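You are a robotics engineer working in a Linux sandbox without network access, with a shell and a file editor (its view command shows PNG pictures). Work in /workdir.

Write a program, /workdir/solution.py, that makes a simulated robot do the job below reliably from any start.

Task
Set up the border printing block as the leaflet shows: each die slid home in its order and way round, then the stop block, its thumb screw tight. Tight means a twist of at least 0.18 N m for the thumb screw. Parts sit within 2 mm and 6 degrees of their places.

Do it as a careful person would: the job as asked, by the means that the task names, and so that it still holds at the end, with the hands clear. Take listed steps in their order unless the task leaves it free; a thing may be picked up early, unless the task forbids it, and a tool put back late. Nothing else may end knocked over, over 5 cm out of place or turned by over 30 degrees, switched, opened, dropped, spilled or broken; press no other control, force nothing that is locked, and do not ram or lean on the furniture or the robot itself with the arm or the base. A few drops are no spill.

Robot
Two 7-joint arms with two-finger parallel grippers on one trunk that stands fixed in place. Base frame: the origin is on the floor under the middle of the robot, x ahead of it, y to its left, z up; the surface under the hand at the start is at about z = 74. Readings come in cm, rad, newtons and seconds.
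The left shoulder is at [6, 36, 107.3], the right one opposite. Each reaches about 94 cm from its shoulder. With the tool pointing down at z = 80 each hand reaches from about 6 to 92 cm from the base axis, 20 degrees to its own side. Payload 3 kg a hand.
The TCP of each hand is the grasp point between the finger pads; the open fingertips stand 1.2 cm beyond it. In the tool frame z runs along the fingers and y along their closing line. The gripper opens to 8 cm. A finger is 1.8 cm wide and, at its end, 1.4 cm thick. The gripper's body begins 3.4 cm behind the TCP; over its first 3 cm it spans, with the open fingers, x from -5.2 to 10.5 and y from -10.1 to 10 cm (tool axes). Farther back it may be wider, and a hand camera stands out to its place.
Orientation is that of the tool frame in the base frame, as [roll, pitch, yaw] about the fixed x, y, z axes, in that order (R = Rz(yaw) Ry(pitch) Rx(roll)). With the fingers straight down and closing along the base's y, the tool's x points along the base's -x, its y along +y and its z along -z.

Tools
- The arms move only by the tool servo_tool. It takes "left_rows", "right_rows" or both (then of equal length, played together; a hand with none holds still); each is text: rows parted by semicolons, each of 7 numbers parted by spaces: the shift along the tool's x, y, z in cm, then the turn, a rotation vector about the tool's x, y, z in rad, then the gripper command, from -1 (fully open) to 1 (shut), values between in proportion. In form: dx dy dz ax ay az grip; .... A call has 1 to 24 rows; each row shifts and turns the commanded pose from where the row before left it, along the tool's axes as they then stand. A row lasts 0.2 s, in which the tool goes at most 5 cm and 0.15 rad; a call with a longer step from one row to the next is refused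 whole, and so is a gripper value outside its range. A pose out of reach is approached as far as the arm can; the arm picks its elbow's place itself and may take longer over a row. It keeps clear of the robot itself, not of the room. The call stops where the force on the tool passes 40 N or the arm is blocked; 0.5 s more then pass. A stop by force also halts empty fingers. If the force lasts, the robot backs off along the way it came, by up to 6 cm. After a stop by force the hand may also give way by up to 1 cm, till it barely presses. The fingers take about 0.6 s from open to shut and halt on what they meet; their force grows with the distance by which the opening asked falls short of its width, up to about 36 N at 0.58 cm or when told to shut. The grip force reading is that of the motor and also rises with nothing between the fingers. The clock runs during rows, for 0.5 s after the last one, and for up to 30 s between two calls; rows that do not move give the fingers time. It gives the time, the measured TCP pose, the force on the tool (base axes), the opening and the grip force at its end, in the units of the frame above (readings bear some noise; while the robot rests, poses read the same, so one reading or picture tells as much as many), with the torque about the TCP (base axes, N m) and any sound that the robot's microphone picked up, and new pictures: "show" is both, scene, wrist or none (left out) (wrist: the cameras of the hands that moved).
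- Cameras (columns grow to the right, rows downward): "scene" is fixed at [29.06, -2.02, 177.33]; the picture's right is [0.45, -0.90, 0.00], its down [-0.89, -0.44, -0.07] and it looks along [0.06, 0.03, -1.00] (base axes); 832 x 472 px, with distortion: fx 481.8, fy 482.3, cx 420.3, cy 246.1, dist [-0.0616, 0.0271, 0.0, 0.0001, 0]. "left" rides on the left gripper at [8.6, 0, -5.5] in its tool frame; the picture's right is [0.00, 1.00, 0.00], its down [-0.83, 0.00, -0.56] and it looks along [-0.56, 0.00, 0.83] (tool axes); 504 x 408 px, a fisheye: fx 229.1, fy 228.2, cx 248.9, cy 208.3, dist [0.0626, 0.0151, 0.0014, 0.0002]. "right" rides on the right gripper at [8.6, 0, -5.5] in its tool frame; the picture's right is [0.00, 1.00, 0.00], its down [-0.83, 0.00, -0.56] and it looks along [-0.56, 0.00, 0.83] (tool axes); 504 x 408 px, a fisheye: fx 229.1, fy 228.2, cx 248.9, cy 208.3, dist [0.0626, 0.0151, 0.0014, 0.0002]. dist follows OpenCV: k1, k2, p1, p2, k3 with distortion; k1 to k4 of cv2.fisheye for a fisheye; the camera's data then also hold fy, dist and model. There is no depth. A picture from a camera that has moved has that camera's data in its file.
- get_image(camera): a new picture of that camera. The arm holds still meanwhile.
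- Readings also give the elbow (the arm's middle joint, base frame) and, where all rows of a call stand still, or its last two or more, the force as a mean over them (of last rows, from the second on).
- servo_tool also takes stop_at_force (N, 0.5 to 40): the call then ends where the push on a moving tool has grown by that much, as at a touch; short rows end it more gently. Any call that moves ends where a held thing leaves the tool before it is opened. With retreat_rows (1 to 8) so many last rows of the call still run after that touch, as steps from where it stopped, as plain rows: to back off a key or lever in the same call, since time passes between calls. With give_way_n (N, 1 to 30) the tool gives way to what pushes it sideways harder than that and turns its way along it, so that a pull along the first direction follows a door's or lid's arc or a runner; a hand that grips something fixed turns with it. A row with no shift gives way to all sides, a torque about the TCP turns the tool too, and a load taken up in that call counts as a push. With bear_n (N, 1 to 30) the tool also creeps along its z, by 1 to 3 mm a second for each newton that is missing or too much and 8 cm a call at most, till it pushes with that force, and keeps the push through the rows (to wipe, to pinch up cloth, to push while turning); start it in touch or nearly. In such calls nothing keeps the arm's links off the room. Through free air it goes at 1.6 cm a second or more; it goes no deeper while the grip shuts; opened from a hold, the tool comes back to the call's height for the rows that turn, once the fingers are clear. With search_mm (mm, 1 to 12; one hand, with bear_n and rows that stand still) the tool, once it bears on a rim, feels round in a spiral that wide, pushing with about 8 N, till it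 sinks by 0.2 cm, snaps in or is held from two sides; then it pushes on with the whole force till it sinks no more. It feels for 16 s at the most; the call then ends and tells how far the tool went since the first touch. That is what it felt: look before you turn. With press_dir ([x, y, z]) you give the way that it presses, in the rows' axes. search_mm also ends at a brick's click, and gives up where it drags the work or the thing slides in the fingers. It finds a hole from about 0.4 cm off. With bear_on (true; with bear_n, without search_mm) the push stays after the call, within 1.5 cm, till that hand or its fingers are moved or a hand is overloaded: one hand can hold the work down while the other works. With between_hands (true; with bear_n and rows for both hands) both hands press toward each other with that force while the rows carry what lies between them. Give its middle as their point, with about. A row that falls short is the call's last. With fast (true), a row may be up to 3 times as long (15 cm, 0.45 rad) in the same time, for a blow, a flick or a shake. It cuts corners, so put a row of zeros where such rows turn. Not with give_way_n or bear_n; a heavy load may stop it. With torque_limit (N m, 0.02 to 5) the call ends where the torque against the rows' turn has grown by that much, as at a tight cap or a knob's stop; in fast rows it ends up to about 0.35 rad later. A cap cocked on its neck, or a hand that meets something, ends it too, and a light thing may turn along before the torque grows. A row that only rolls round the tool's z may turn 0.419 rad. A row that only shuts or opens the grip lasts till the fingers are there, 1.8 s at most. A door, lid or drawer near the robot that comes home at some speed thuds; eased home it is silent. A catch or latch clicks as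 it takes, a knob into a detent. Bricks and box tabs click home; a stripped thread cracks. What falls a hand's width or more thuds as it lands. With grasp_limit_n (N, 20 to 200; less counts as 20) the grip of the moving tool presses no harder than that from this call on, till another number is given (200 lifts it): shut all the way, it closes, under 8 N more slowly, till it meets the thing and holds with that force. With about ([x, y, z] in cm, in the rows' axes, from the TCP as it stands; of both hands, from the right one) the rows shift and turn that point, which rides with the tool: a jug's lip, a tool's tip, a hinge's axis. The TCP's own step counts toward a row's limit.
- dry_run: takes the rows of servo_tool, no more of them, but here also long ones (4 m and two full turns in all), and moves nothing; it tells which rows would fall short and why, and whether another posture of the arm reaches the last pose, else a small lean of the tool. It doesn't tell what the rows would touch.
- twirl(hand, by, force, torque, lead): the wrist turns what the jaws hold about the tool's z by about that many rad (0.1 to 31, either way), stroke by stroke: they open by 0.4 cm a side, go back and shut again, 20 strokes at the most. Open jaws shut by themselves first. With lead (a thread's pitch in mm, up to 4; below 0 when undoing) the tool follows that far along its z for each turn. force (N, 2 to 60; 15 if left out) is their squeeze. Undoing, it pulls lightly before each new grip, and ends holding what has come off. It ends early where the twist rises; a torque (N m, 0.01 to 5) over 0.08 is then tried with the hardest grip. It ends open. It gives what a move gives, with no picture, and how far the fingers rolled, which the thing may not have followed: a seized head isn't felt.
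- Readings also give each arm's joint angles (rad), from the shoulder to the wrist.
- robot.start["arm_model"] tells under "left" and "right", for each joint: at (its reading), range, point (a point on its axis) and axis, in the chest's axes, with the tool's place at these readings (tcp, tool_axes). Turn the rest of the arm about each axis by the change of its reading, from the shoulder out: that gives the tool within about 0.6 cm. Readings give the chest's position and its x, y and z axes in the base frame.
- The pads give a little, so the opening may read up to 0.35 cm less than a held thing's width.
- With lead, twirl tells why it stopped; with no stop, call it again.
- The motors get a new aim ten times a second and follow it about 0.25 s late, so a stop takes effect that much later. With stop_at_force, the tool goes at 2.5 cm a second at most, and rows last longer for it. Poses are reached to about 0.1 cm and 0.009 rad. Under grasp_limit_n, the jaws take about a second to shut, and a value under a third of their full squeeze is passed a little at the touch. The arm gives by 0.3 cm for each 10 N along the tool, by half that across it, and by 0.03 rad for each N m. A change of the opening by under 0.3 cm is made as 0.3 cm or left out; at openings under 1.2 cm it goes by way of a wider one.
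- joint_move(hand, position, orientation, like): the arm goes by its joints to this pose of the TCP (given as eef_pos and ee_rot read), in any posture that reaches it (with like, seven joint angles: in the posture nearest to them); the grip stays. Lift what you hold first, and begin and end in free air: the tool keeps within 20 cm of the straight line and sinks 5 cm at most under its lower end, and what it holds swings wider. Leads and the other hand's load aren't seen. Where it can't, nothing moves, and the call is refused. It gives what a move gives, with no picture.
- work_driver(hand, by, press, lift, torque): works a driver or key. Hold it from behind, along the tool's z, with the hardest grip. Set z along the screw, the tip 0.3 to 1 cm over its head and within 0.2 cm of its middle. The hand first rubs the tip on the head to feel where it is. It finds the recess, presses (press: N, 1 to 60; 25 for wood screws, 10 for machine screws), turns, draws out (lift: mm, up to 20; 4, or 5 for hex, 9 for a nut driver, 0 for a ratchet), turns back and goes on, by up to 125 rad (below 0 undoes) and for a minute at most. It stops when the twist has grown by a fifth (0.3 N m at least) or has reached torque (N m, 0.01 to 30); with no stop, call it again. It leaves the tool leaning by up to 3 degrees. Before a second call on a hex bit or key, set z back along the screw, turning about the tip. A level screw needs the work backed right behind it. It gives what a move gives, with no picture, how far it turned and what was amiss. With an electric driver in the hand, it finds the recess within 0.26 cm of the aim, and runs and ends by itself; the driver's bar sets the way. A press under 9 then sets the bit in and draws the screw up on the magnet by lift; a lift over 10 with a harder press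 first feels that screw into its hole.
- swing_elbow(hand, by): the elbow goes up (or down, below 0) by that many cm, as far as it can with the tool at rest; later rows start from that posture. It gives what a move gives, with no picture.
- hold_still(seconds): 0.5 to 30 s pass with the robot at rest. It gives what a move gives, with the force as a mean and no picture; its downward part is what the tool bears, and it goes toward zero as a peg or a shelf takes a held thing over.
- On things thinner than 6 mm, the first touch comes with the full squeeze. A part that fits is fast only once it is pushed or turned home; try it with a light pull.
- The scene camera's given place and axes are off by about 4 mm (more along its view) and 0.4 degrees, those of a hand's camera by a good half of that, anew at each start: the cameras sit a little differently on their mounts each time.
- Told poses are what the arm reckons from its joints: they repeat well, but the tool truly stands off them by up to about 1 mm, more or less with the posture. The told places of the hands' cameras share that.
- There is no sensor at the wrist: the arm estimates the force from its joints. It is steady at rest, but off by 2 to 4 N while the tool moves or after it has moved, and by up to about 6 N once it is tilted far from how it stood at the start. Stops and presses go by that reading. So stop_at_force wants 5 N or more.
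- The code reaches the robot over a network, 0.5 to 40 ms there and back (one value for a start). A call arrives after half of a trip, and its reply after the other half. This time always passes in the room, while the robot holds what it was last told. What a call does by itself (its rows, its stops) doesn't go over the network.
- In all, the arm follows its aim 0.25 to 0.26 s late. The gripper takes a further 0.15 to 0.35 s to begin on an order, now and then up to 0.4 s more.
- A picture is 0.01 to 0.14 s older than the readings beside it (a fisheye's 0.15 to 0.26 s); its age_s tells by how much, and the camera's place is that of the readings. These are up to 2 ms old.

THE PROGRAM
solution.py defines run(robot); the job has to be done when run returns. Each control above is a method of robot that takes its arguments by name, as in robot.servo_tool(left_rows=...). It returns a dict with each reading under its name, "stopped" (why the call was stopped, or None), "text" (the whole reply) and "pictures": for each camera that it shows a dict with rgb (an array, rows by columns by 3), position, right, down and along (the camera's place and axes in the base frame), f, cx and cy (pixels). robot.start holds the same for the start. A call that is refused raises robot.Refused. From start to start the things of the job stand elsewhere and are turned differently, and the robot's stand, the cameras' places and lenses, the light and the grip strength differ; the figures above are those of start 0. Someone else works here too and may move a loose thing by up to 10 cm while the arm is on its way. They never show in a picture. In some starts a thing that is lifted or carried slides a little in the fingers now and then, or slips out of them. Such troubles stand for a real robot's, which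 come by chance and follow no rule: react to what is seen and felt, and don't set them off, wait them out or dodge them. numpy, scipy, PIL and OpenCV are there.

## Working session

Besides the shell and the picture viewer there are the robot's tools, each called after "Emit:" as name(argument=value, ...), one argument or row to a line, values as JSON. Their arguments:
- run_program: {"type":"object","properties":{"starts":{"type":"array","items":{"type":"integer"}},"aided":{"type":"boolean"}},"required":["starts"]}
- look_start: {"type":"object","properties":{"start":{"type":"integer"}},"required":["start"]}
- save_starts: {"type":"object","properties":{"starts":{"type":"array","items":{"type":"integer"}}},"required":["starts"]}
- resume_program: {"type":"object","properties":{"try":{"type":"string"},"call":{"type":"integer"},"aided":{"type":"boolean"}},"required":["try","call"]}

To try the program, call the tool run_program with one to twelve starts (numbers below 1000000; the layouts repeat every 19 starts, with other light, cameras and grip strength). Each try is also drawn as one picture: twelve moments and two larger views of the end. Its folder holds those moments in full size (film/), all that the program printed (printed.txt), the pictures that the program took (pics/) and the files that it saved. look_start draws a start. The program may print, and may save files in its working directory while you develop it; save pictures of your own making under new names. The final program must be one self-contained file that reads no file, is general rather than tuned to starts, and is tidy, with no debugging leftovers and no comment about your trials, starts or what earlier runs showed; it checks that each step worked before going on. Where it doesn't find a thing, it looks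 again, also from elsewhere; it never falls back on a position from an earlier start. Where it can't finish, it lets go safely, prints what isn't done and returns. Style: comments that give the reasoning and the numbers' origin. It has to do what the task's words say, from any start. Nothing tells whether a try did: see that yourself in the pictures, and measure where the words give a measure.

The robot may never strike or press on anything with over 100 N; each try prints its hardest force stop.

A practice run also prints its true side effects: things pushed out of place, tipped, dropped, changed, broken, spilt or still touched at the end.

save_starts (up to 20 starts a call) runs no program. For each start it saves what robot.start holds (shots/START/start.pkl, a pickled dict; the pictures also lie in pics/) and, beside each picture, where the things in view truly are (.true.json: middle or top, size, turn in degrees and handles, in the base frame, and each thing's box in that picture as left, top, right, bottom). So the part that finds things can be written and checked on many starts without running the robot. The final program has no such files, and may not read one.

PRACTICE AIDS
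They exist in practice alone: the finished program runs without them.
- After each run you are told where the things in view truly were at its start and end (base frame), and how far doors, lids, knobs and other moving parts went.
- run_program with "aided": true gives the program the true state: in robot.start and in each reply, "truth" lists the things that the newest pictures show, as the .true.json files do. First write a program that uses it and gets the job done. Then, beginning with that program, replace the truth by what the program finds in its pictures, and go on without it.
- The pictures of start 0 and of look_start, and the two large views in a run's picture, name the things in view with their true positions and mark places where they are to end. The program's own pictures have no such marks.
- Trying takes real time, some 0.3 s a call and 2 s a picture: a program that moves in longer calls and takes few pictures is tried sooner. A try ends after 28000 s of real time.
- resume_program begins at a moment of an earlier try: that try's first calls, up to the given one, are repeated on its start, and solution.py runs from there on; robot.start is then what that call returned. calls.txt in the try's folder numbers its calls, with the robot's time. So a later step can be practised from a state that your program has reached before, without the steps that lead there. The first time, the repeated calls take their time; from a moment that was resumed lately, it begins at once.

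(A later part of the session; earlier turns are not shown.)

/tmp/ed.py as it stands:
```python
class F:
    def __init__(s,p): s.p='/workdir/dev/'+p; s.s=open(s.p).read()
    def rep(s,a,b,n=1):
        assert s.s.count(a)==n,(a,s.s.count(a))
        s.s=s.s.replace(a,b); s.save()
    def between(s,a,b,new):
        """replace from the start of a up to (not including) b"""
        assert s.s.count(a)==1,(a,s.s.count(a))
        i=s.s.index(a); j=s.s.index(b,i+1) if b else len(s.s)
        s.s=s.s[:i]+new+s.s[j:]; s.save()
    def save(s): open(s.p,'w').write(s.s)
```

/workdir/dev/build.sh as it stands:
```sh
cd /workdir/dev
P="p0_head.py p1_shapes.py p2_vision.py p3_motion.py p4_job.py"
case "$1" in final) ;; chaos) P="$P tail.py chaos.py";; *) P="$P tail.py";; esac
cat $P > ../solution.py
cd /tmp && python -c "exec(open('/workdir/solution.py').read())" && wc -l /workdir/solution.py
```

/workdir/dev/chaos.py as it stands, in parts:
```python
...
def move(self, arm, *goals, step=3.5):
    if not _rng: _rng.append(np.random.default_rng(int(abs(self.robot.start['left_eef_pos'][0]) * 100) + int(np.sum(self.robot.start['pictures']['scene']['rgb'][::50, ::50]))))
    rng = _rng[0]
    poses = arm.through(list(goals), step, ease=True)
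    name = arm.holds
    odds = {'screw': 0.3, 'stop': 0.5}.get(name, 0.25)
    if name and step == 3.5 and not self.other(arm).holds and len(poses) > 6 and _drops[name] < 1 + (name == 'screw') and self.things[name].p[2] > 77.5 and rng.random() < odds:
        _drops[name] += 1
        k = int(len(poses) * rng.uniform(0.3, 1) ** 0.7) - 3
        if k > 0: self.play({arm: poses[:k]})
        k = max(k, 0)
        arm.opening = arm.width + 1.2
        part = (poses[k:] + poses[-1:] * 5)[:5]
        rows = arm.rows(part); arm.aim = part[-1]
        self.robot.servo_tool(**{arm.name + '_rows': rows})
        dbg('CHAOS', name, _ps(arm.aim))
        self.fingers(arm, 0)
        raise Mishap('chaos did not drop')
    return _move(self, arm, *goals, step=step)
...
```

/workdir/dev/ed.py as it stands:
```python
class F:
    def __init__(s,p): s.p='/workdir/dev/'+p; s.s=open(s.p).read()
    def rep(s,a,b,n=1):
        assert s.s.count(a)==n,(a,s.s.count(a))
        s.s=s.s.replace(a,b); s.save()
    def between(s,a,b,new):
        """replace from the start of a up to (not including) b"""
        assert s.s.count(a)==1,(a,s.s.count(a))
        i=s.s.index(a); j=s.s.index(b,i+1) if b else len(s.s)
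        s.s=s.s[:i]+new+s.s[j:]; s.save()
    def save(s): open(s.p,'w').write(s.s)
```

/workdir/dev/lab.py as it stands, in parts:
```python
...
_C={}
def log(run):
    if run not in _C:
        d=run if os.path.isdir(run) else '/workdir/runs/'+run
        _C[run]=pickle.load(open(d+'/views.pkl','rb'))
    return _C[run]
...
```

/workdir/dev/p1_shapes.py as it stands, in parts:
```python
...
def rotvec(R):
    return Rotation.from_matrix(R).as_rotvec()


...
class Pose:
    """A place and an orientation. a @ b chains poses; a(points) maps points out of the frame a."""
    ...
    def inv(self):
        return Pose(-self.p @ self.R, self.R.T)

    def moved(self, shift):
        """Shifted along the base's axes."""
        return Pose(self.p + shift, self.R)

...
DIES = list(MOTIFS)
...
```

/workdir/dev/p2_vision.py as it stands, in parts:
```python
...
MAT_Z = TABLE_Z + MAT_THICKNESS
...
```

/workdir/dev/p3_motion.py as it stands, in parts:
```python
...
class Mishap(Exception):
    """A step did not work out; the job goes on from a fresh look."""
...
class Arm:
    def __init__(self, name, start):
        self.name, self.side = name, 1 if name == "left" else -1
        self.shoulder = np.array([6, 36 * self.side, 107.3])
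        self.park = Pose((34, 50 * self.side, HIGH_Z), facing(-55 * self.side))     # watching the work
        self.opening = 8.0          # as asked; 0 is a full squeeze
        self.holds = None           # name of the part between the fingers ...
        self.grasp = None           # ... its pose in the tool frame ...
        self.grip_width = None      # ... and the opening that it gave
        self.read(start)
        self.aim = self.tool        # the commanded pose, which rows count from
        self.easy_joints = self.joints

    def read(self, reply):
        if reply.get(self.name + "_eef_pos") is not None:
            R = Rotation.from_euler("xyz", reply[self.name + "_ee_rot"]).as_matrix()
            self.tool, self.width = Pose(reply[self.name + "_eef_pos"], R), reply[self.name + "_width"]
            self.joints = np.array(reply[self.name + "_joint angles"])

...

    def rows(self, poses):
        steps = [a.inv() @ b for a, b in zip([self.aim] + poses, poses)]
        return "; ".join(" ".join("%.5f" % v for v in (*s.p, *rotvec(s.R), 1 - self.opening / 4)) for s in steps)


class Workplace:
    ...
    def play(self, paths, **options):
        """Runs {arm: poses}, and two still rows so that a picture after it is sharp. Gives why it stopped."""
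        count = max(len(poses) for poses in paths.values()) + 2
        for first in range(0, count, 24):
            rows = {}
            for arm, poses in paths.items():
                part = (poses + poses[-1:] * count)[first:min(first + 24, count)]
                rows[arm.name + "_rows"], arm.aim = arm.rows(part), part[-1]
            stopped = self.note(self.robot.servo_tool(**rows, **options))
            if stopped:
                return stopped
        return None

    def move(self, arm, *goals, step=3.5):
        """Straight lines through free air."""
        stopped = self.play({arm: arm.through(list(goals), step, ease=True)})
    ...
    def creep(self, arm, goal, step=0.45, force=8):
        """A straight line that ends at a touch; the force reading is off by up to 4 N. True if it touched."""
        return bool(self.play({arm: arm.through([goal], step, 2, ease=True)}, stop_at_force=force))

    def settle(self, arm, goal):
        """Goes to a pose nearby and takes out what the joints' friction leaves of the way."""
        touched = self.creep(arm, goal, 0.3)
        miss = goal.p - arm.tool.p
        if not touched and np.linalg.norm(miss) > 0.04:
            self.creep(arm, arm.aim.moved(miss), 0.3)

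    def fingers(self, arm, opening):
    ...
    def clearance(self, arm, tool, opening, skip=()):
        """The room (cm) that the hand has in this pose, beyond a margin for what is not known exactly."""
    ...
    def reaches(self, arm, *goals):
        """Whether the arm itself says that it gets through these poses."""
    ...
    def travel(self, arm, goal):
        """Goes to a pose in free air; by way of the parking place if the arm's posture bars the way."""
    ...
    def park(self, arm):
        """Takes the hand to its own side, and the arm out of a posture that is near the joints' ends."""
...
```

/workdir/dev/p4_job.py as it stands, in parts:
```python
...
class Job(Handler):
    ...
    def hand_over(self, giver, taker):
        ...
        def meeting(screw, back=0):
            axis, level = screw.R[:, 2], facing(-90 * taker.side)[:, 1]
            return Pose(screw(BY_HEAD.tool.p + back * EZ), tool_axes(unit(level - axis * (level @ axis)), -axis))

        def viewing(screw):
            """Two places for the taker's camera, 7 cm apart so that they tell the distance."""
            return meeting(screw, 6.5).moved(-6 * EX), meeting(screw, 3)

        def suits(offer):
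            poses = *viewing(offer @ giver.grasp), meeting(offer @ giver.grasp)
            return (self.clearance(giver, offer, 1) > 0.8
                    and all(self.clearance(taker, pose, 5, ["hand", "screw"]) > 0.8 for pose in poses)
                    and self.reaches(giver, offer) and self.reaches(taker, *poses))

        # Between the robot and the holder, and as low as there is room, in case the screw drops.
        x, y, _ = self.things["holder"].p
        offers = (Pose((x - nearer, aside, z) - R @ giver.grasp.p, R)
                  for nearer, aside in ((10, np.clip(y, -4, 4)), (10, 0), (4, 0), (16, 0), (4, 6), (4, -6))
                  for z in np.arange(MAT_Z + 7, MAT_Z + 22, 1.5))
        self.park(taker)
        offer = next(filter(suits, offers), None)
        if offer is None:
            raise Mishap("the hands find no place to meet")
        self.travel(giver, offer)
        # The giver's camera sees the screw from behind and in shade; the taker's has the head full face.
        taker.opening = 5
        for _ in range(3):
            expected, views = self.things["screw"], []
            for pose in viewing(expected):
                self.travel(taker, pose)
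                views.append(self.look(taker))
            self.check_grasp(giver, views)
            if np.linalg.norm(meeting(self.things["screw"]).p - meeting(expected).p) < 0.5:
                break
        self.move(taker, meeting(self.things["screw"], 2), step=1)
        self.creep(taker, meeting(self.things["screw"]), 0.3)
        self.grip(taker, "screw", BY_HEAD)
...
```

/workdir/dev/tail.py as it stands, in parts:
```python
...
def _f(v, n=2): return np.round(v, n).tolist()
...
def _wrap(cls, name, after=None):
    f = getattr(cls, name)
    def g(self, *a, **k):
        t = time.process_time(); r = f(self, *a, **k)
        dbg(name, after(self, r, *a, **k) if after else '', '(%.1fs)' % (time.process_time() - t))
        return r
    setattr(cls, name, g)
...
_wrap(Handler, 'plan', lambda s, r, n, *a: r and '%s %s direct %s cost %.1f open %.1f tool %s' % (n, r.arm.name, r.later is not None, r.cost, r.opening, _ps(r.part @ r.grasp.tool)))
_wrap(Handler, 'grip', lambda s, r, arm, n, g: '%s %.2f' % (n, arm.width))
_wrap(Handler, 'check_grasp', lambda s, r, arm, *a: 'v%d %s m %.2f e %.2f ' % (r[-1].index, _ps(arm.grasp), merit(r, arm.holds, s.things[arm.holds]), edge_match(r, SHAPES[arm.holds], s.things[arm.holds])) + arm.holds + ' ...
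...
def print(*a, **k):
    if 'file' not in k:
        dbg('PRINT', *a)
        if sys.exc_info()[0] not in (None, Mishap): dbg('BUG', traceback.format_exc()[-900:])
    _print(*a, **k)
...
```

```bash
cd /workdir/runs; for r in 026_start60 026_start68; do sed -n '/the screw slipped/,$p' $r/dev.txt | grep -vE "track_holder" | awk '/dry/{n++; if(n>4) next} !/dry/{n=0} {print}' | cut -c1-200 | sed -n '/grip screw/,$p' | head -26; echo ====; done
```

```text
[403 676] grip screw 2.47 (0.0s)
[405 680] check_grasp v83 [1.08, -0.01, 0.33] [-11.8, -87.3, 10.8] m 0.83 e 0.35 screw ERR [-0.01, -0.26, 0.05] yaw 82.0 tilt 65 (0.5s)
[410 691] STOPPED servo_tool stopped in row 14 (right hand): the force on the tool changed by as much as was asked; the [[-0.1, -1.6, 0.9], 2.52, [-1.1, 0.9, 2.3], 2.47]
[412 696] put_down  (0.2s)
[427 717] spot v84 screw [36.07, -9.08, 76.07] [-2.7, 90.0, 0.6] ERR [-0.13, 0.02, -0.03] yaw -93.0 tilt 90 0.63 (19.8s)
[428 717] plan screw left direct True cost 0.4 open 2.9 tool [35.17, -9.03, 76.32] [176.8, 0.0, 180.0] (0.0s)
[431 747] JOINTS servo_tool left [2.857, -1.045, -1.796, 2.129, -1.201, 1.126, 0.766]
[432 747] track v92 True screw [36.08, -9.02, 76.08] [-2.5, 90.0, 0.8] ERR [-0.12, 0.08, -0.02] yaw -93.0 tilt 90 0.72 (0.5s)
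[433 747] plan screw left direct True cost 0.0 open 2.9 tool [35.19, -8.97, 76.33] [176.8, 0.0, 180.0] (0.0s)
[436 751] track v93 True screw [36.09, -9.04, 76.08] [-3.0, 90.0, 0.8] ERR [-0.11, 0.06, -0.02] yaw -93.0 tilt 90 0.84 (0.8s)
[437 751] plan screw left direct True cost 0.0 open 2.9 tool [35.19, -8.98, 76.33] [176.2, 0.0, 180.0] (0.0s)
[440 759] JOINTS servo_tool left [2.857, -1.487, -1.84, 2.108, -1.634, 1.297, 1.751]
[440 759] grip screw 0.44 (0.0s)
[443 762] dry right hand would fall short: row 2, 3, 4 (row 2: the arm would meet the other arm; short by 4.9 cm and 0.122 rad; no clear posture reaches the last pose from he
[445 762] dry right hand would fall short: row 2, 3, 4 (row 2: the arm would meet the other arm; short by 6.2 cm and 0.14 rad; no clear posture reaches the last pose from her
[447 762] dry right hand would fall short: row 2, 3, 4 (row 2: the arm would meet the other arm; short by 6.8 cm and 0.157 rad; no clear posture reaches the last pose from he
[449 762] dry right hand would fall short: row 2, 3, 4 (row 2: the arm would meet the other arm; short by 6.8 cm and 0.157 rad; no clear posture reaches the last pose from he
[547 762] PRINT Trouble: the hands find no place to meet
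[550 769] JOINTS servo_tool left [2.014, -1.375, -1.728, 2.372, -1.543, 1.319, 0.065]
[554 780] put_down  (0.2s)
[554 780] recover  (0.2s)
[555 780] plan screw left direct True cost 0.0 open 2.9 tool [50.16, 20.17, 76.19] [113.6, 0.1, -180.0] (0.0s)
[559 783] track v94 True screw [50.41, 19.29, 76.08] [-154.3, 89.9, -87.0] ERR [-0.09, -0.01, -0.02] yaw -156.0 tilt 90 0.75 (0.6s)
[560 783] plan screw left direct True cost 0.0 open 2.9 tool [50.06, 20.12, 76.33] [112.7, 0.0, 180.0] (0.0s)
[562 787] JOINTS servo_tool left [2.026, -1.384, -1.763, 2.365, -1.573, 1.306, 0.061]
[563 787] track v95 True screw [50.43, 19.29, 76.08] [-151.4, 89.9, -84.4] ERR [-0.07, -0.01, -0.02] yaw -156.0 tilt 90 0.82 (0.9s)
====
[426 743] grip screw 0.45 (0.0s)
[429 747] dry right hand would fall short: row 2, 3, 4 (row 2: the arm would meet the other arm; short by 9.4 cm and 0.209 rad; no clear posture reaches the last pose from he
[431 747] dry right hand would fall short: row 2, 3, 4 (row 2: the arm would meet the other arm; short by 9.9 cm and 0.209 rad; no clear posture reaches the last pose from he
[433 747] dry right hand would fall short: row 2, 3, 4 (row 2: the arm would meet the other arm; short by 10.6 cm and 0.227 rad; no clear posture reaches the last pose from h
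[435 747] dry right hand would fall short: row 2, 3, 4 (row 2: the arm would meet the other arm; short by 11.0 cm and 0.244 rad; no clear posture reaches the last pose from h
[531 747] PRINT Trouble: the hands find no place to meet
[539 765] put_down  (0.2s)
[539 765] recover  (0.2s)
[554 786] spot v84 screw [49.11, 4.6, 76.1] [-84.8, 90.0, -4.2] ERR [-0.09, 0.0, 0.0] yaw 9.0 tilt 90 0.70 (24.3s)
[555 786] plan screw left direct True cost 0.4 open 2.9 tool [48.96, 5.49, 76.35] [99.3, 0.0, 180.0] (0.0s)
[559 821] track v92 True screw [49.15, 4.56, 76.08] [-86.0, 90.0, -4.1] ERR [-0.05, -0.04, -0.02] yaw 9.0 tilt 90 0.74 (0.6s)
[560 821] plan screw left direct True cost 0.0 open 2.9 tool [49.03, 5.46, 76.33] [98.1, 0.0, -180.0] (0.0s)
[563 824] track v93 True screw [49.18, 4.56, 76.08] [-84.1, 90.0, -2.4] ERR [-0.02, -0.04, -0.02] yaw 9.0 tilt 90 0.83 (0.9s)
[564 824] plan screw left direct True cost 0.0 open 2.9 tool [49.05, 5.45, 76.33] [98.3, 0.0, -180.0] (0.0s)
[567 832] grip screw 0.41 (0.0s)
[573 839] CHAOS screw [53.67, -2.26, 81.57] [91.2, 40.2, -179.3]
[574 840] PRINT Trouble: the screw slipped out
[576 844] recover  (0.0s)
[579 852] JOINTS joint_move left [0.222, -0.906, -0.642, 2.775, -0.527, 1.213, -0.97]
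[579 852] joint_move left [0.22, -0.91, -0.64, 2.78, -0.52, 1.21, -0.97]
[580 852] plan screw right direct False cost 6.9 open 5.0 tool [53.69, -2.77, 77.04] [-88.6, -40.2, -180.0] (0.2s)
[584 857] track v94 True screw [51.55, -1.78, 76.38] [92.3, 0.0, 180.0] ERR [-0.05, -0.08, -0.02] yaw -80.0 tilt 180 0.88 (3.8s)
[587 866] plan screw left direct True cost 1.5 open 2.9 tool [51.55, -1.78, 77.58] [92.3, 0.0, 180.0] (0.0s)
[590 871] track v95 True screw [51.57, -1.74, 76.37] [92.3, 0.0, 180.0] ERR [-0.03, -0.04, -0.03] yaw -80.0 tilt 180 0.84 (0.8s)
[591 871] plan screw left direct True cost 0.0 open 2.9 tool [51.57, -1.74, 77.57] [92.3, 0.0, 180.0] (0.0s)
[594 879] grip screw 0.43 (0.0s)
====
```

```bash
cd /workdir/runs; grep -E "check_grasp|plan|grip|calibrate|JOINTS" 026_start67/dev.txt | cut -c1-150 | sed -n 1,36p; sed -n 119,126p 026_start67/calls.txt | cut -c1-300
```

```text
[25 56] calibrate [-0.446, 0.071, -0.318, -0.0, -0.002, -0.0] (3.8s)
[39 78] calibrate [-0.081, -0.127, 0.758, -0.005, 0.003, 0.002] (3.8s)
[45 86] plan lotus right direct True cost 0.3 open 5.2 tool [43.09, -22.97, 77.36] [176.0, 0.0, 180.0] (0.0s)
[50 120] plan lotus right direct True cost 0.3 open 5.2 tool [42.98, -22.88, 77.35] [176.4, -0.0, -180.0] (0.0s)
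[54 124] plan lotus right direct True cost 0.3 open 5.2 tool [42.98, -22.88, 77.35] [176.6, 0.0, -180.0] (0.0s)
[57 134] grip lotus 2.76 (0.0s)
[59 137] check_grasp v17 [0.09, 0.03, 2.46] [0.1, 0.5, 179.9] m 1.13 e 0.38 lotus ERR [-0.05, 0.06, 0.08] yaw 176.0 tilt 0 (0.6s)
[62 142] check_grasp v18 [0.12, 0.04, 2.51] [0.2, 0.5, 179.9] m 1.15 e 0.37 lotus ERR [-0.03, -0.03, -0.01] yaw -90.0 tilt 1 (0.6s)
[64 145] check_grasp v19 [0.11, -0.0, 2.52] [0.1, 0.3, 179.9] m 1.04 e 0.31 lotus ERR [-0.09, 0.02, 0.04] yaw -90.0 tilt 1 (0.7s)
[70 157] grip lotus 2.76 (0.0s)
[71 157] check_grasp v20 [0.22, 0.06, 2.62] [0.0, 1.0, 179.7] m 1.01 e 0.26 lotus ERR [-0.02, -0.12, 0.02] yaw -90.0 tilt 0 (0.6s)
[74 163] check_grasp v21 [0.22, -0.0, 2.61] [0.0, 1.5, -180.0] m 0.97 e 0.26 lotus ERR [0.02, -0.14, 0.01] yaw -90.0 tilt 0 (0.6s)
[77 170] check_grasp v22 [0.2, 0.03, 2.63] [0.1, 1.5, 179.9] m 0.94 e 0.26 lotus ERR [-0.09, -0.07, -0.02] yaw -90.0 tilt 0 (0.7s)
[81 179] check_grasp v23 [0.17, 0.03, 2.62] [0.0, 0.6, -180.0] m 0.88 e 0.24 lotus ERR [-0.1, -0.09, -0.02] yaw -90.0 tilt 0 (0.6s)
[85 188] check_grasp v24 [0.16, 0.03, 2.64] [0.1, 1.5, 179.9] m 0.93 e 0.27 lotus ERR [-0.02, -0.08, -0.04] yaw -90.0 tilt 0 (0.8s)
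[95 203] plan fish right direct True cost 1.9 open 5.2 tool [25.63, 18.93, 77.35] [80.8, -0.0, 179.9] (0.0s)
[100 210] plan fish right direct True cost 1.9 open 5.2 tool [25.53, 19.02, 77.35] [80.7, -0.0, 180.0] (0.0s)
[104 214] plan fish right direct True cost 1.9 open 5.2 tool [25.52, 19.0, 77.35] [80.4, -0.0, -180.0] (0.0s)
[107 223] grip fish 2.76 (0.0s)
[109 227] check_grasp v28 [-0.01, 0.03, 2.3] [0.1, 0.4, 180.0] m 1.17 e 0.35 fish ERR [0.02, 0.1, 0.1] yaw 81.0 tilt 0 (0.7s)
[113 234] check_grasp v29 [-0.09, -0.0, 2.36] [-0.1, 1.3, -180.0] m 1.28 e 0.36 fish ERR [-0.03, 0.0, -0.04] yaw -90.0 tilt 0 (0.6s)
[115 237] check_grasp v30 [-0.06, 0.01, 2.36] [-0.1, 0.9, -179.9] m 1.23 e 0.31 fish ERR [-0.08, 0.03, 0.03] yaw -90.0 tilt 1 (0.7s)
[121 249] grip fish 2.76 (0.0s)
[122 249] check_grasp v31 [0.28, 0.01, 2.5] [-0.0, 1.2, 179.9] m 1.17 e 0.25 fish ERR [0.02, -0.14, 0.05] yaw -90.0 tilt 0 (0.7s)
[128 261] plan fish right direct True cost 0.1 open 5.2 tool [44.5, -0.04, 78.89] [-89.7, -1.2, -179.9] (0.0s)
[133 264] plan fish right direct True cost 0.1 open 5.2 tool [44.54, 0.03, 78.73] [-89.4, 0.0, 180.0] (0.0s)
[137 269] plan fish right direct True cost 0.1 open 5.2 tool [44.51, 0.06, 78.77] [-90.0, -0.0, 180.0] (0.0s)
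[140 279] grip fish 2.76 (0.0s)
[141 279] check_grasp v34 [-0.0, 0.02, 2.6] [-0.1, -2.0, 179.9] m 1.10 e 0.21 fish ERR [-0.06, -0.12, -0.06] yaw -90.0 tilt 0 (0.8s)
[144 286] check_grasp v35 [0.12, 0.02, 2.47] [0.1, 0.2, -179.9] m 1.10 e 0.21 fish ERR [-0.04, -0.19, 0.13] yaw -90.0 tilt 0 (0.8s)
[148 295] check_grasp v36 [0.15, 0.01, 2.45] [0.2, 0.6, 180.0] m 1.08 e 0.21 fish ERR [-0.08, -0.2, 0.14] yaw -89.0 tilt 0 (0.7s)
[151 302] check_grasp v37 [0.09, 0.0, 2.46] [-0.1, 0.7, -179.9] m 1.05 e 0.24 fish ERR [-0.01, -0.07, 0.12] yaw -90.0 tilt 0 (0.8s)
[161 317] plan elephant right direct True cost 0.0 open 5.2 tool [42.1, -15.86, 77.36] [-141.7, 0.0, -180.0] (0.0s)
[166 322] plan elephant right direct True cost 0.0 open 5.2 tool [41.98, -15.75, 77.35] [-142.1, -0.0, 180.0] (0.0s)
[170 326] plan elephant right direct True cost 0.0 open 5.2 tool [40.73, -8.35, 77.35] [-139.3, -0.0, -180.0] (0.0s)
[175 332] plan elephant right direct True cost 0.0 open 5.2 tool [40.76, -8.41, 77.35] [-139.7, -0.0, -180.0] (0.0s)
119 246.0 s servo_tool
120 248.2 s servo_tool
121 249.3 s servo_tool
122 249.4 s get_image
123 252.2 s servo_tool
124 254.2 s servo_tool
125 256.6 s servo_tool
126 257.7 s servo_tool
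```

```bash
cd /workdir/dev; cat > /tmp/a.py <<'E'
exec(open('/workdir/dev/lab.py').read())
L=log('026_start67')
for i in (20,21,22,30,31,32,33,34,35,36,46):
    e=L[i]; k=e['hand']=='right'; n=e['holds']
    print(i,e['by'][:20],np.round(e['tools'][k][0],2),n and e['truth'][n]['centre'], e['truth']['holder']['centre'])
import glob,re
for d in sorted(glob.glob('/workdir/runs/02[456]_*')):
    L=log(d); z=[]
    for a,b in zip(L,L[1:]):
        if b['holds'] in DIES and b['by'].startswith('check_grasp<sight') and b['tools'][b['hand']=='right'][0][2]<79.4 and not (a['holds'] and a['tools'][a['hand']=='right'][0][2]<79.4): z.append('%s%.2f'%(b['hand'][0],b['tools'][b['hand']=='right'][0][2]-79))
    print(d[-11:],*z, 'x=%.0f'%L[30]['things']['holder'][0][0]); _C.clear()
E
python /tmp/a.py
```

```text
20 check_grasp<g [44.52 -2.22 78.94] [44.5, -2.3, 77.7] [44.5, 6.0, 76.0]
21 check_grasp<g [44.51  1.15 78.92] [44.5, 1.1, 77.7] [44.5, 6.0, 76.0]
22 check_grasp<g [44.43  5.2  78.91] [44.5, 5.1, 77.7] [44.5, 6.0, 76.0]
30 check_grasp<g [44.54 -2.08 79.89] [44.6, -2.0, 78.9] [44.5, 6.2, 76.0]
31 check_grasp<g [44.52 -1.99 78.85] [44.5, -2.1, 77.7] [44.5, 6.2, 76.0]
32 look_at<approach [ 4.450e+01 -4.000e-02  8.863e+01] None [44.5, 6.2, 76.0]
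33 approach<fit_block [4.450e+01 2.000e-02 8.307e+01] None [44.5, 6.2, 76.0]
34 check_grasp<g [4.456e+01 3.000e-02 7.884e+01] [44.6, 0.1, 77.7] [44.5, 6.2, 76.0]
35 check_grasp<g [44.58  3.33 78.8 ] [44.6, 3.4, 77.6] [44.6, 6.2, 76.0]
36 check_grasp<g [44.53  7.23 78.79] [44.6, 7.3, 77.6] [44.6, 6.2, 76.0]
46 check_grasp<g [44.6  -2.1  78.77] [44.6, -1.9, 77.7] [44.6, 6.3, 76.0]
024_start52 x=59
024_start57 x=49
024_start58 x=60
024_start59 x=65
025_start60 x=49
025_start61 x=50
025_start62 x=50
025_start63 x=60
025_start64 x=59
025_start65 x=65
026_start60 x=50
026_start62 x=50
026_start66 x=49
026_start67 x=45
026_start68 x=64
026_start69 x=54
026_start70 x=64
026_start71 x=60
```

```bash
cd /workdir/dev; sed -i "s/startswith('check_grasp<sight')/startswith('check_grasp')/; /^L=log/,/truth'\]\['holder'\]/d" /tmp/a.py; python /tmp/a.py
```

```text
024_start52 r0.04 l0.28 l0.14 r-0.01 r0.01 r-0.05 x=59
024_start57 r-0.06 l-0.20 r0.03 r0.05 l-0.04 x=49
024_start58 l0.02 l0.10 l0.28 l0.32 l0.31 l0.25 x=60
024_start59 l-0.05 l-0.06 l-0.15 l-0.18 l-0.26 x=65
025_start60 r-0.02 r-0.16 r-0.17 r-0.16 r-0.05 x=49
025_start61 r0.19 l-0.04 r0.01 r0.01 l-0.29 x=50
025_start62 r-0.11 l-0.07 r-0.02 l-0.04 x=50
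025_start63 r0.01 l0.17 l0.32 r0.13 r0.11 l0.30 x=60
025_start64 r-0.08 r-0.12 r-0.14 r-0.08 r-0.19 x=59
025_start65 r0.14 r0.06 r0.10 r0.12 l-0.05 r-0.17 x=65
026_start60 r-0.08 r-0.14 r-0.08 r0.01 r0.10 x=50
026_start62 r0.00 l0.12 r-0.08 l0.00 l0.02 l0.05 l0.02 l-0.10 x=50
026_start66 r-0.26 l-0.16 r-0.31 r-0.28 l-0.12 x=49
026_start67 r-0.06 r-0.15 r-0.16 r-0.23 r-0.25 r-0.31 r-0.07 x=45
026_start68 r0.09 r0.04 r0.09 r0.22 r0.11 x=64
026_start69 r0.26 r0.20 r0.25 r0.35 r0.02 x=54
026_start70 r0.01 l-0.03 l-0.10 l-0.22 l-0.25 l-0.35 x=64
026_start71 r-0.04 r-0.05 r-0.08 r-0.15 r-0.03 x=60
```

```bash
cd /workdir/dev; cat > /tmp/e.py <<'E'
import sys; sys.path.insert(0,'/workdir/dev')
from ed import F
f=F('p3_motion.py')
f.rep('''            if stopped:
                return stopped
        return None
''','''            if stopped:
                return stopped
        for arm in paths:       # rows are relative, so counting on from the readings keeps errors from adding up
            arm.aim = arm.tool
        return None
''')
f.rep('''        """Goes to a pose nearby and takes out what the joints' friction leaves of the way."""
        touched = self.creep(arm, goal, 0.3)
        miss = goal.p - arm.tool.p
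        if not touched and np.linalg.norm(miss) > 0.04:
            self.creep(arm, arm.aim.moved(miss), 0.3)
''','''        """Goes to a pose nearby and takes out what the joints' friction leaves of the way."""
        if not self.creep(arm, goal, 0.3) and np.linalg.norm(goal.p - arm.tool.p) > 0.04:
            self.creep(arm, goal, 0.3)
''')
f.rep("self.aim = self.tool        # the commanded pose, which rows count from","self.aim = self.tool        # the pose that the next rows count from")
f=F('p4_job.py')
f.between('''        def suits(offer):''','''        # The giver's camera sees''','''        # Between the robot and the holder, and as low as there is room, in case the screw drops.
        x, y, _ = self.things["holder"].p
        places = ((10, np.clip(y, -4, 4)), (10, 0), (4, 0), (16, 0), (4, 6), (4, -6))
        self.park(taker)
        for (nearer, aside), z in itertools.product(places, np.arange(MAT_Z + 7, MAT_Z + 22, 1.5)):
            offer = Pose((x - nearer, aside, z) - R @ giver.grasp.p, R)
            poses = *viewing(offer @ giver.grasp), meeting(offer @ giver.grasp)
            if (self.clearance(giver, offer, 1) > 0.8 and self.reaches(giver, offer)
                    and all(self.clearance(taker, pose, 5, ["hand", "screw"]) > 0.8 for pose in poses)):
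                self.travel(giver, offer)
                if self.reaches(taker, *poses):
                    break
        else:
            raise Mishap("the hands find no place to meet")
''')
f=F('tail.py')
f.rep("_wrap(Handler, 'grip', lambda s, r, arm, n, g: '%s %.2f' % (n, arm.width))","_wrap(Handler, 'grip', lambda s, r, arm, n, g: '%s %.2f at %s' % (n, arm.width, _f(arm.tool.p)))")
E
python /tmp/e.py; grep -n "\.aim" p3_motion.py p4_job.py | cut -c1-170; sh build.sh
```

```text
p3_motion.py:30:        self.aim = self.tool        # the pose that the next rows count from
p3_motion.py:40:        return np.linalg.norm(self.aim.p - self.park.p) < 1
p3_motion.py:81:        return [pose for a, b in zip([self.aim] + goals, goals) for pose in self.line(a, b, *args, **kwargs)]
p3_motion.py:84:        steps = [a.inv() @ b for a, b in zip([self.aim] + poses, poses)]
p3_motion.py:104:            drift = arm.aim.inv() @ arm.tool
p3_motion.py:106:                arm.aim = arm.tool
p3_motion.py:126:                rows[arm.name + "_rows"], arm.aim = arm.rows(part), part[-1]
p3_motion.py:131:            arm.aim = arm.tool
p3_motion.py:151:        self.note(self.robot.servo_tool(**{arm.name + "_rows": arm.rows([arm.aim])}))
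p3_motion.py:187:        start, opening = arm.aim, max(arm.opening, arm.width)
p3_motion.py:214:        back = arm.aim @ Pose(-2.5 * EZ)
p3_motion.py:215:        if arm.aim.p[2] < CARRY_Z - 0.3 or np.linalg.norm(arm.tool.p - self.other(arm).tool.p) < 5:
p3_motion.py:226:                self.move(arm, arm.aim.moved(EZ * max(HIGH_Z + 4 - arm.aim.p[2], 0)))
p3_motion.py:231:            arm.aim = arm.tool
p4_job.py:441:                off = plan.arm.aim.inv() @ hover
p4_job.py:535:        views = [self.look_at(point, 10, [arm.split(arm.aim)[1], arm.easy_yaw(point)], [arm])]
p4_job.py:555:            self.creep(arm, arm.aim.moved(EZ * -0.6), 0.15, 7)      # it drops the last millimetre
p4_job.py:558:            self.move(arm, arm.aim.moved(0.4 * EZ), step=0.4)
p4_job.py:583:            if self.creep(arm, arm.aim.moved(-holder.R[:, 0] * stretch), 0.45, 16):
p4_job.py:651:        self.move(giver, giver.aim @ Pose(-2.5 * EZ), (giver.aim @ Pose(-8 * EZ)).moved(EY * 4 * giver.side), step=2)
p4_job.py:681:            self.creep(arm, arm.aim.moved(-1.2 * EZ), 0.15, 7)
p4_job.py:684:            self.move(arm, arm.aim.moved(0.4 * EZ), step=0.4)
p4_job.py:688:            self.creep(arm, arm.aim.moved(offset * (1, 1, 0) - EZ * (STOP_HEIGHT + 0.3 - depth())), 0.15, 7)
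p4_job.py:693:        self.move(arm, arm.aim.moved(2 * EZ), step=1)
p4_job.py:734:            driver.aim = driver.tool
p4_job.py:745:            self.play({driver: driver.through([driver.aim.nudged(0.25 * np.eye(6)[5])], 1, 2)})
p4_job.py:802:                self.creep(arm, arm.aim.moved(EZ * (TABLE_Z + 1.3 - arm.aim.p[2])), force=7)
2095 /workdir/solution.py
```

```bash
cd /workdir/dev; cat > /tmp/e.py <<'E'
import sys; sys.path.insert(0,'/workdir/dev')
from ed import F
f=F('p3_motion.py')
f.rep('''        for arm in paths:       # rows are relative, so counting on from the readings keeps errors from adding up
            arm.aim = arm.tool
''','')
f.rep("        self.aim = self.tool        # the pose that the next rows count from\n","")
f.rep('''            drift = arm.aim.inv() @ arm.tool
            if reply.get("stopped") or np.linalg.norm(drift.p) > 0.6 or np.linalg.norm(rotvec(drift.R)) > 0.04:
                arm.aim = arm.tool
''','')
f.rep('''            rows = {}
            for arm, poses in paths.items():
                part = (poses + poses[-1:] * count)[first:min(first + 24, count)]
                rows[arm.name + "_rows"], arm.aim = arm.rows(part), part[-1]
''','''            rows = {arm.name + "_rows": arm.rows((poses + poses[-1:] * count)[first:min(first + 24, count)])
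                    for arm, poses in paths.items()}
''')
f.rep("            arm.aim = arm.tool\n","")
f.rep('''    def rows(self, poses):
''','''    def rows(self, poses):
        """Rows are relative. They count from the measured pose, so that the arm's errors don't add up."""
''')
f.s=f.s.replace('.aim','.tool'); f.save()
f=F('p4_job.py')
f.rep("            driver.aim = driver.tool\n","")
f.s=f.s.replace('.aim','.tool'); f.save()
f=F('chaos.py')
f.rep("rows = arm.rows(part); arm.aim = part[-1]","rows = arm.rows(part)")
f.rep("self.robot.servo_tool(**{arm.name + '_rows': rows})","arm.read(self.robot.servo_tool(**{arm.name + '_rows': rows}))")
f.s=f.s.replace('.aim','.tool'); f.save()
E
python /tmp/e.py; grep -n "aim" p*.py tail.py chaos.py; sh build.sh
```

```text
2086 /workdir/solution.py
```

Emit:
run_program(
  starts=[67,72,73,74,75,76],
  aided=true,
)

```text
start 67: the program ran to its end; ended at 1026 s after 458 calls; force stops 0; side effects: none; picture: runs/027_start67/film.png
truly, at the start (base frame, cm): lotus die middle [43.0, -22.9, 76.2], turned 176.0 degrees; fish die middle [25.5, 19.0, 76.2], turned 81.0 degrees; elephant die middle [42.0, -15.8, 76.2], turned -142.0 degrees; leaf die middle [57.5, 24.4, 76.2], turned 180.0 degrees; sun die middle [58.7, 4.0, 76.1], turned -106.0 degrees; stop block middle [28.4, 2.1, 75.5], turned 178.0 degrees; thumb screw middle [51.2, 10.1, 76.1], turned -84.0 degrees; printing block leaflet middle [75.7, 3.1, 87.3], turned -92.0 degrees; die holder middle [44.5, 6.0, 76.0], turned -90.0 degrees; grey project board middle [41.5, 6.0, 74.4], turned -90.0 degrees; screw rest middle [34.5, 34.0, 75.7], turned -90.0 degrees
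truly, at the end (base frame, cm): lotus die middle [44.7, 15.9, 77.6], turned -89.0 degrees; fish die middle [44.7, 12.7, 77.6], turned -89.0 degrees; elephant die middle [44.8, 9.5, 77.6], turned -89.0 degrees; leaf die middle [44.8, 6.3, 77.6], turned -89.0 degrees; sun die middle [44.9, 3.1, 77.6], turned -89.0 degrees; stop block middle [45.0, -1.5, 76.9], turned -90.0 degrees; thumb screw middle [45.0, -2.9, 77.1], turned 87.0 degrees; screw rest middle [34.5, 34.0, 75.7], turned -90.0 degrees
The leaflet shows: lotus, fish, elephant, leaf, sun
The block is set up.
clock 1026.3 calls 458 views 84

start 72: the program ran to its end; ended at 1102 s after 507 calls; force stops 0; side effects: none; picture: runs/027_start72/film.png
truly, at the start (base frame, cm): lotus die middle [32.1, -13.3, 76.2], turned 150.0 degrees; fish die middle [32.5, 7.5, 76.2], turned 146.0 degrees; elephant die middle [41.4, -19.4, 76.2], turned 22.0 degrees; leaf die middle [27.4, -1.8, 76.2], turned -164.0 degrees; sun die middle [25.4, 9.7, 76.2], turned -140.0 degrees; stop block middle [55.3, 2.3, 75.5], turned -119.0 degrees; thumb screw middle [54.4, 15.5, 76.1], turned 154.0 degrees; die holder middle [44.5, 6.0, 76.0], turned -90.0 degrees; grey project board middle [41.5, 6.0, 74.4], turned -90.0 degrees; printing block leaflet middle [75.2, 0.3, 87.3], turned -83.0 degrees; screw rest middle [34.5, 34.0, 75.7], turned -90.0 degrees
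truly, at the end (base frame, cm): lotus die middle [44.8, 16.3, 77.6], turned -89.0 degrees; fish die middle [44.8, 13.1, 77.6], turned -89.0 degrees; elephant die middle [44.9, 9.9, 77.6], turned -89.0 degrees; leaf die middle [45.0, 6.7, 77.6], turned -89.0 degrees; sun die middle [45.0, 3.4, 77.6], turned 91.0 degrees; stop block middle [45.2, -1.1, 76.9], turned -89.0 degrees; thumb screw middle [45.2, -2.5, 77.1], turned 87.0 degrees; screw rest middle [34.6, 34.0, 75.7], turned -90.0 degrees
The leaflet shows: lotus, fish, elephant, leaf, sun
Trouble: the fish slipped out
Trouble: the sun slipped out
Trouble: the stop slipped out
The block is set up.
clock 1102.3 calls 507 views 92

start 73: the program ran to its end; ended at 936 s after 402 calls; force stops 0; side effects: none; picture: runs/027_start73/film.png
truly, at the start (base frame, cm): lotus die middle [47.6, -19.3, 76.2], turned 23.0 degrees; fish die middle [45.4, 3.1, 76.2], turned -96.0 degrees; elephant die middle [49.3, -28.5, 76.2], turned -42.0 degrees; leaf die middle [38.8, 4.8, 76.2], turned -25.0 degrees; sun die middle [62.1, -5.0, 76.2], turned 102.0 degrees; stop block middle [38.9, -5.4, 75.5], turned 60.0 degrees; thumb screw middle [38.9, 26.8, 76.1], turned 99.0 degrees; screw rest middle [44.5, 29.0, 75.7], turned -90.0 degrees; die holder middle [54.5, 1.0, 76.0], turned -90.0 degrees; grey project board middle [51.5, 1.0, 74.4], turned -90.0 degrees; printing block leaflet middle [85.3, -7.0, 87.3], turned -107.0 degrees
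truly, at the end (base frame, cm): lotus die middle [54.6, 11.5, 77.6], turned -90.0 degrees; fish die middle [54.5, 8.3, 77.6], turned -90.0 degrees; elephant die middle [54.5, 5.1, 77.6], turned -90.0 degrees; leaf die middle [54.5, 1.9, 77.6], turned -90.0 degrees; sun die middle [54.5, -1.3, 77.6], turned 90.0 degrees; stop block middle [54.6, -5.8, 76.9], turned -89.0 degrees; thumb screw middle [54.6, -7.3, 77.1], turned 87.0 degrees; screw rest middle [44.6, 29.0, 75.7], turned -90.0 degrees
The leaflet shows: lotus, fish, elephant, leaf, sun
The block is set up.
clock 936.3 calls 402 views 82

start 74: the program ran to its end; ended at 1178 s after 454 calls; force stops 0; side effects: none; picture: runs/027_start74/film.png
truly, at the start (base frame, cm): lotus die middle [56.2, -21.9, 76.2], turned 60.0 degrees; fish die middle [52.7, 17.0, 76.2], turned 52.0 degrees; elephant die middle [54.0, -36.4, 76.2], turned 95.0 degrees; leaf die middle [45.7, 14.9, 76.2], turned -109.0 degrees; sun die middle [41.7, 21.0, 76.2], turned 114.0 degrees; stop block middle [48.3, -1.9, 75.5], turned -179.0 degrees; thumb screw middle [52.6, 29.2, 76.1], turned 174.0 degrees; screw rest middle [49.5, 24.0, 75.7], turned -90.0 degrees; die holder middle [59.5, -4.0, 76.0], turned -90.0 degrees; grey project board middle [56.5, -4.0, 74.4], turned -90.0 degrees; printing block leaflet middle [88.3, -11.8, 87.3], turned -96.0 degrees
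truly, at the end (base frame, cm): lotus die middle [59.7, 6.2, 77.6], turned -90.0 degrees; fish die middle [59.6, 3.0, 77.6], turned -90.0 degrees; elephant die middle [59.6, -0.2, 77.6], turned -91.0 degrees; leaf die middle [59.6, -3.4, 77.6], turned -90.0 degrees; sun die middle [59.6, -6.6, 77.6], turned 90.0 degrees; stop block middle [59.5, -11.2, 76.9], turned -91.0 degrees; thumb screw middle [59.5, -12.6, 77.1], turned 79.0 degrees; screw rest middle [49.6, 24.0, 75.7], turned -90.0 degrees
The leaflet shows: lotus, fish, elephant, leaf, sun
The block is set up.
clock 1177.7 calls 454 views 84

start 75: the program ran to its end; ended at 1111 s after 412 calls; force stops 0; side effects: none; picture: runs/027_start75/film.png
truly, at the start (base frame, cm): lotus die middle [45.0, -28.1, 76.2], turned -34.0 degrees; fish die middle [64.0, 27.4, 76.2], turned -37.0 degrees; elephant die middle [44.8, -34.8, 76.2], turned -86.0 degrees; leaf die middle [42.7, 9.6, 76.2], turned 158.0 degrees; sun die middle [56.1, 31.5, 75.9], turned 13.0 degrees; stop block middle [63.6, -9.5, 75.5], turned 43.0 degrees; thumb screw middle [39.5, 3.4, 76.1], turned 118.0 degrees; die holder middle [54.5, -4.0, 76.0], turned -90.0 degrees; screw rest middle [44.5, 24.0, 75.7], turned -90.0 degrees; grey project board middle [51.5, -4.0, 74.4], turned -90.0 degrees; printing block leaflet middle [83.2, -14.8, 87.3], turned -101.0 degrees
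truly, at the end (base frame, cm): lotus die middle [54.5, 6.3, 77.6], turned -90.0 degrees; fish die middle [54.5, 3.1, 77.6], turned -90.0 degrees; elephant die middle [54.5, -0.1, 77.6], turned -90.0 degrees; leaf die middle [54.5, -3.3, 77.6], turned -90.0 degrees; sun die middle [54.5, -6.5, 77.6], turned -90.0 degrees; stop block middle [54.6, -11.0, 76.9], turned -89.0 degrees; thumb screw middle [54.6, -12.4, 77.1], turned 59.0 degrees; screw rest middle [44.6, 24.0, 75.7], turned -90.0 degrees
The leaflet shows: lotus, fish, elephant, leaf, sun
The block is set up.
clock 1110.6 calls 412 views 80

start 76: the program ran to its end; ended at 1103 s after 476 calls; force stops 0; side effects: none; picture: runs/027_start76/film.png
truly, at the start (base frame, cm): lotus die middle [48.3, -21.5, 76.2], turned 141.0 degrees; fish die middle [40.9, 16.7, 76.2], turned -114.0 degrees; elephant die middle [39.7, -26.4, 76.2], turned 4.0 degrees; leaf die middle [39.2, 1.3, 76.2], turned -129.0 degrees; sun die middle [48.0, 25.8, 76.2], turned 96.0 degrees; stop block middle [63.3, -25.0, 75.5], turned -121.0 degrees; thumb screw middle [38.6, 8.4, 76.1], turned -86.0 degrees; die holder middle [49.5, 1.0, 76.0], turned -90.0 degrees; screw rest middle [39.5, 29.0, 75.7], turned -90.0 degrees; grey project board middle [46.5, 1.0, 74.4], turned -90.0 degrees; printing block leaflet middle [80.4, -2.1, 87.3], turned -93.0 degrees
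truly, at the end (base frame, cm): lotus die middle [49.7, 11.3, 77.6], turned -91.0 degrees; fish die middle [49.7, 8.1, 77.6], turned -91.0 degrees; elephant die middle [49.6, 4.8, 77.6], turned -91.0 degrees; leaf die middle [49.5, 1.6, 77.6], turned -91.0 degrees; sun die middle [49.5, -1.6, 77.6], turned 89.0 degrees; stop block middle [49.5, -6.2, 76.9], turned -90.0 degrees; thumb screw middle [49.5, -7.5, 77.1], turned 85.0 degrees; screw rest middle [39.6, 29.0, 75.7], turned -90.0 degrees
The leaflet shows: lotus, fish, elephant, leaf, sun
Trouble: the stop does not go down into the bay
The block is set up.
clock 1102.6 calls 476 views 88
```

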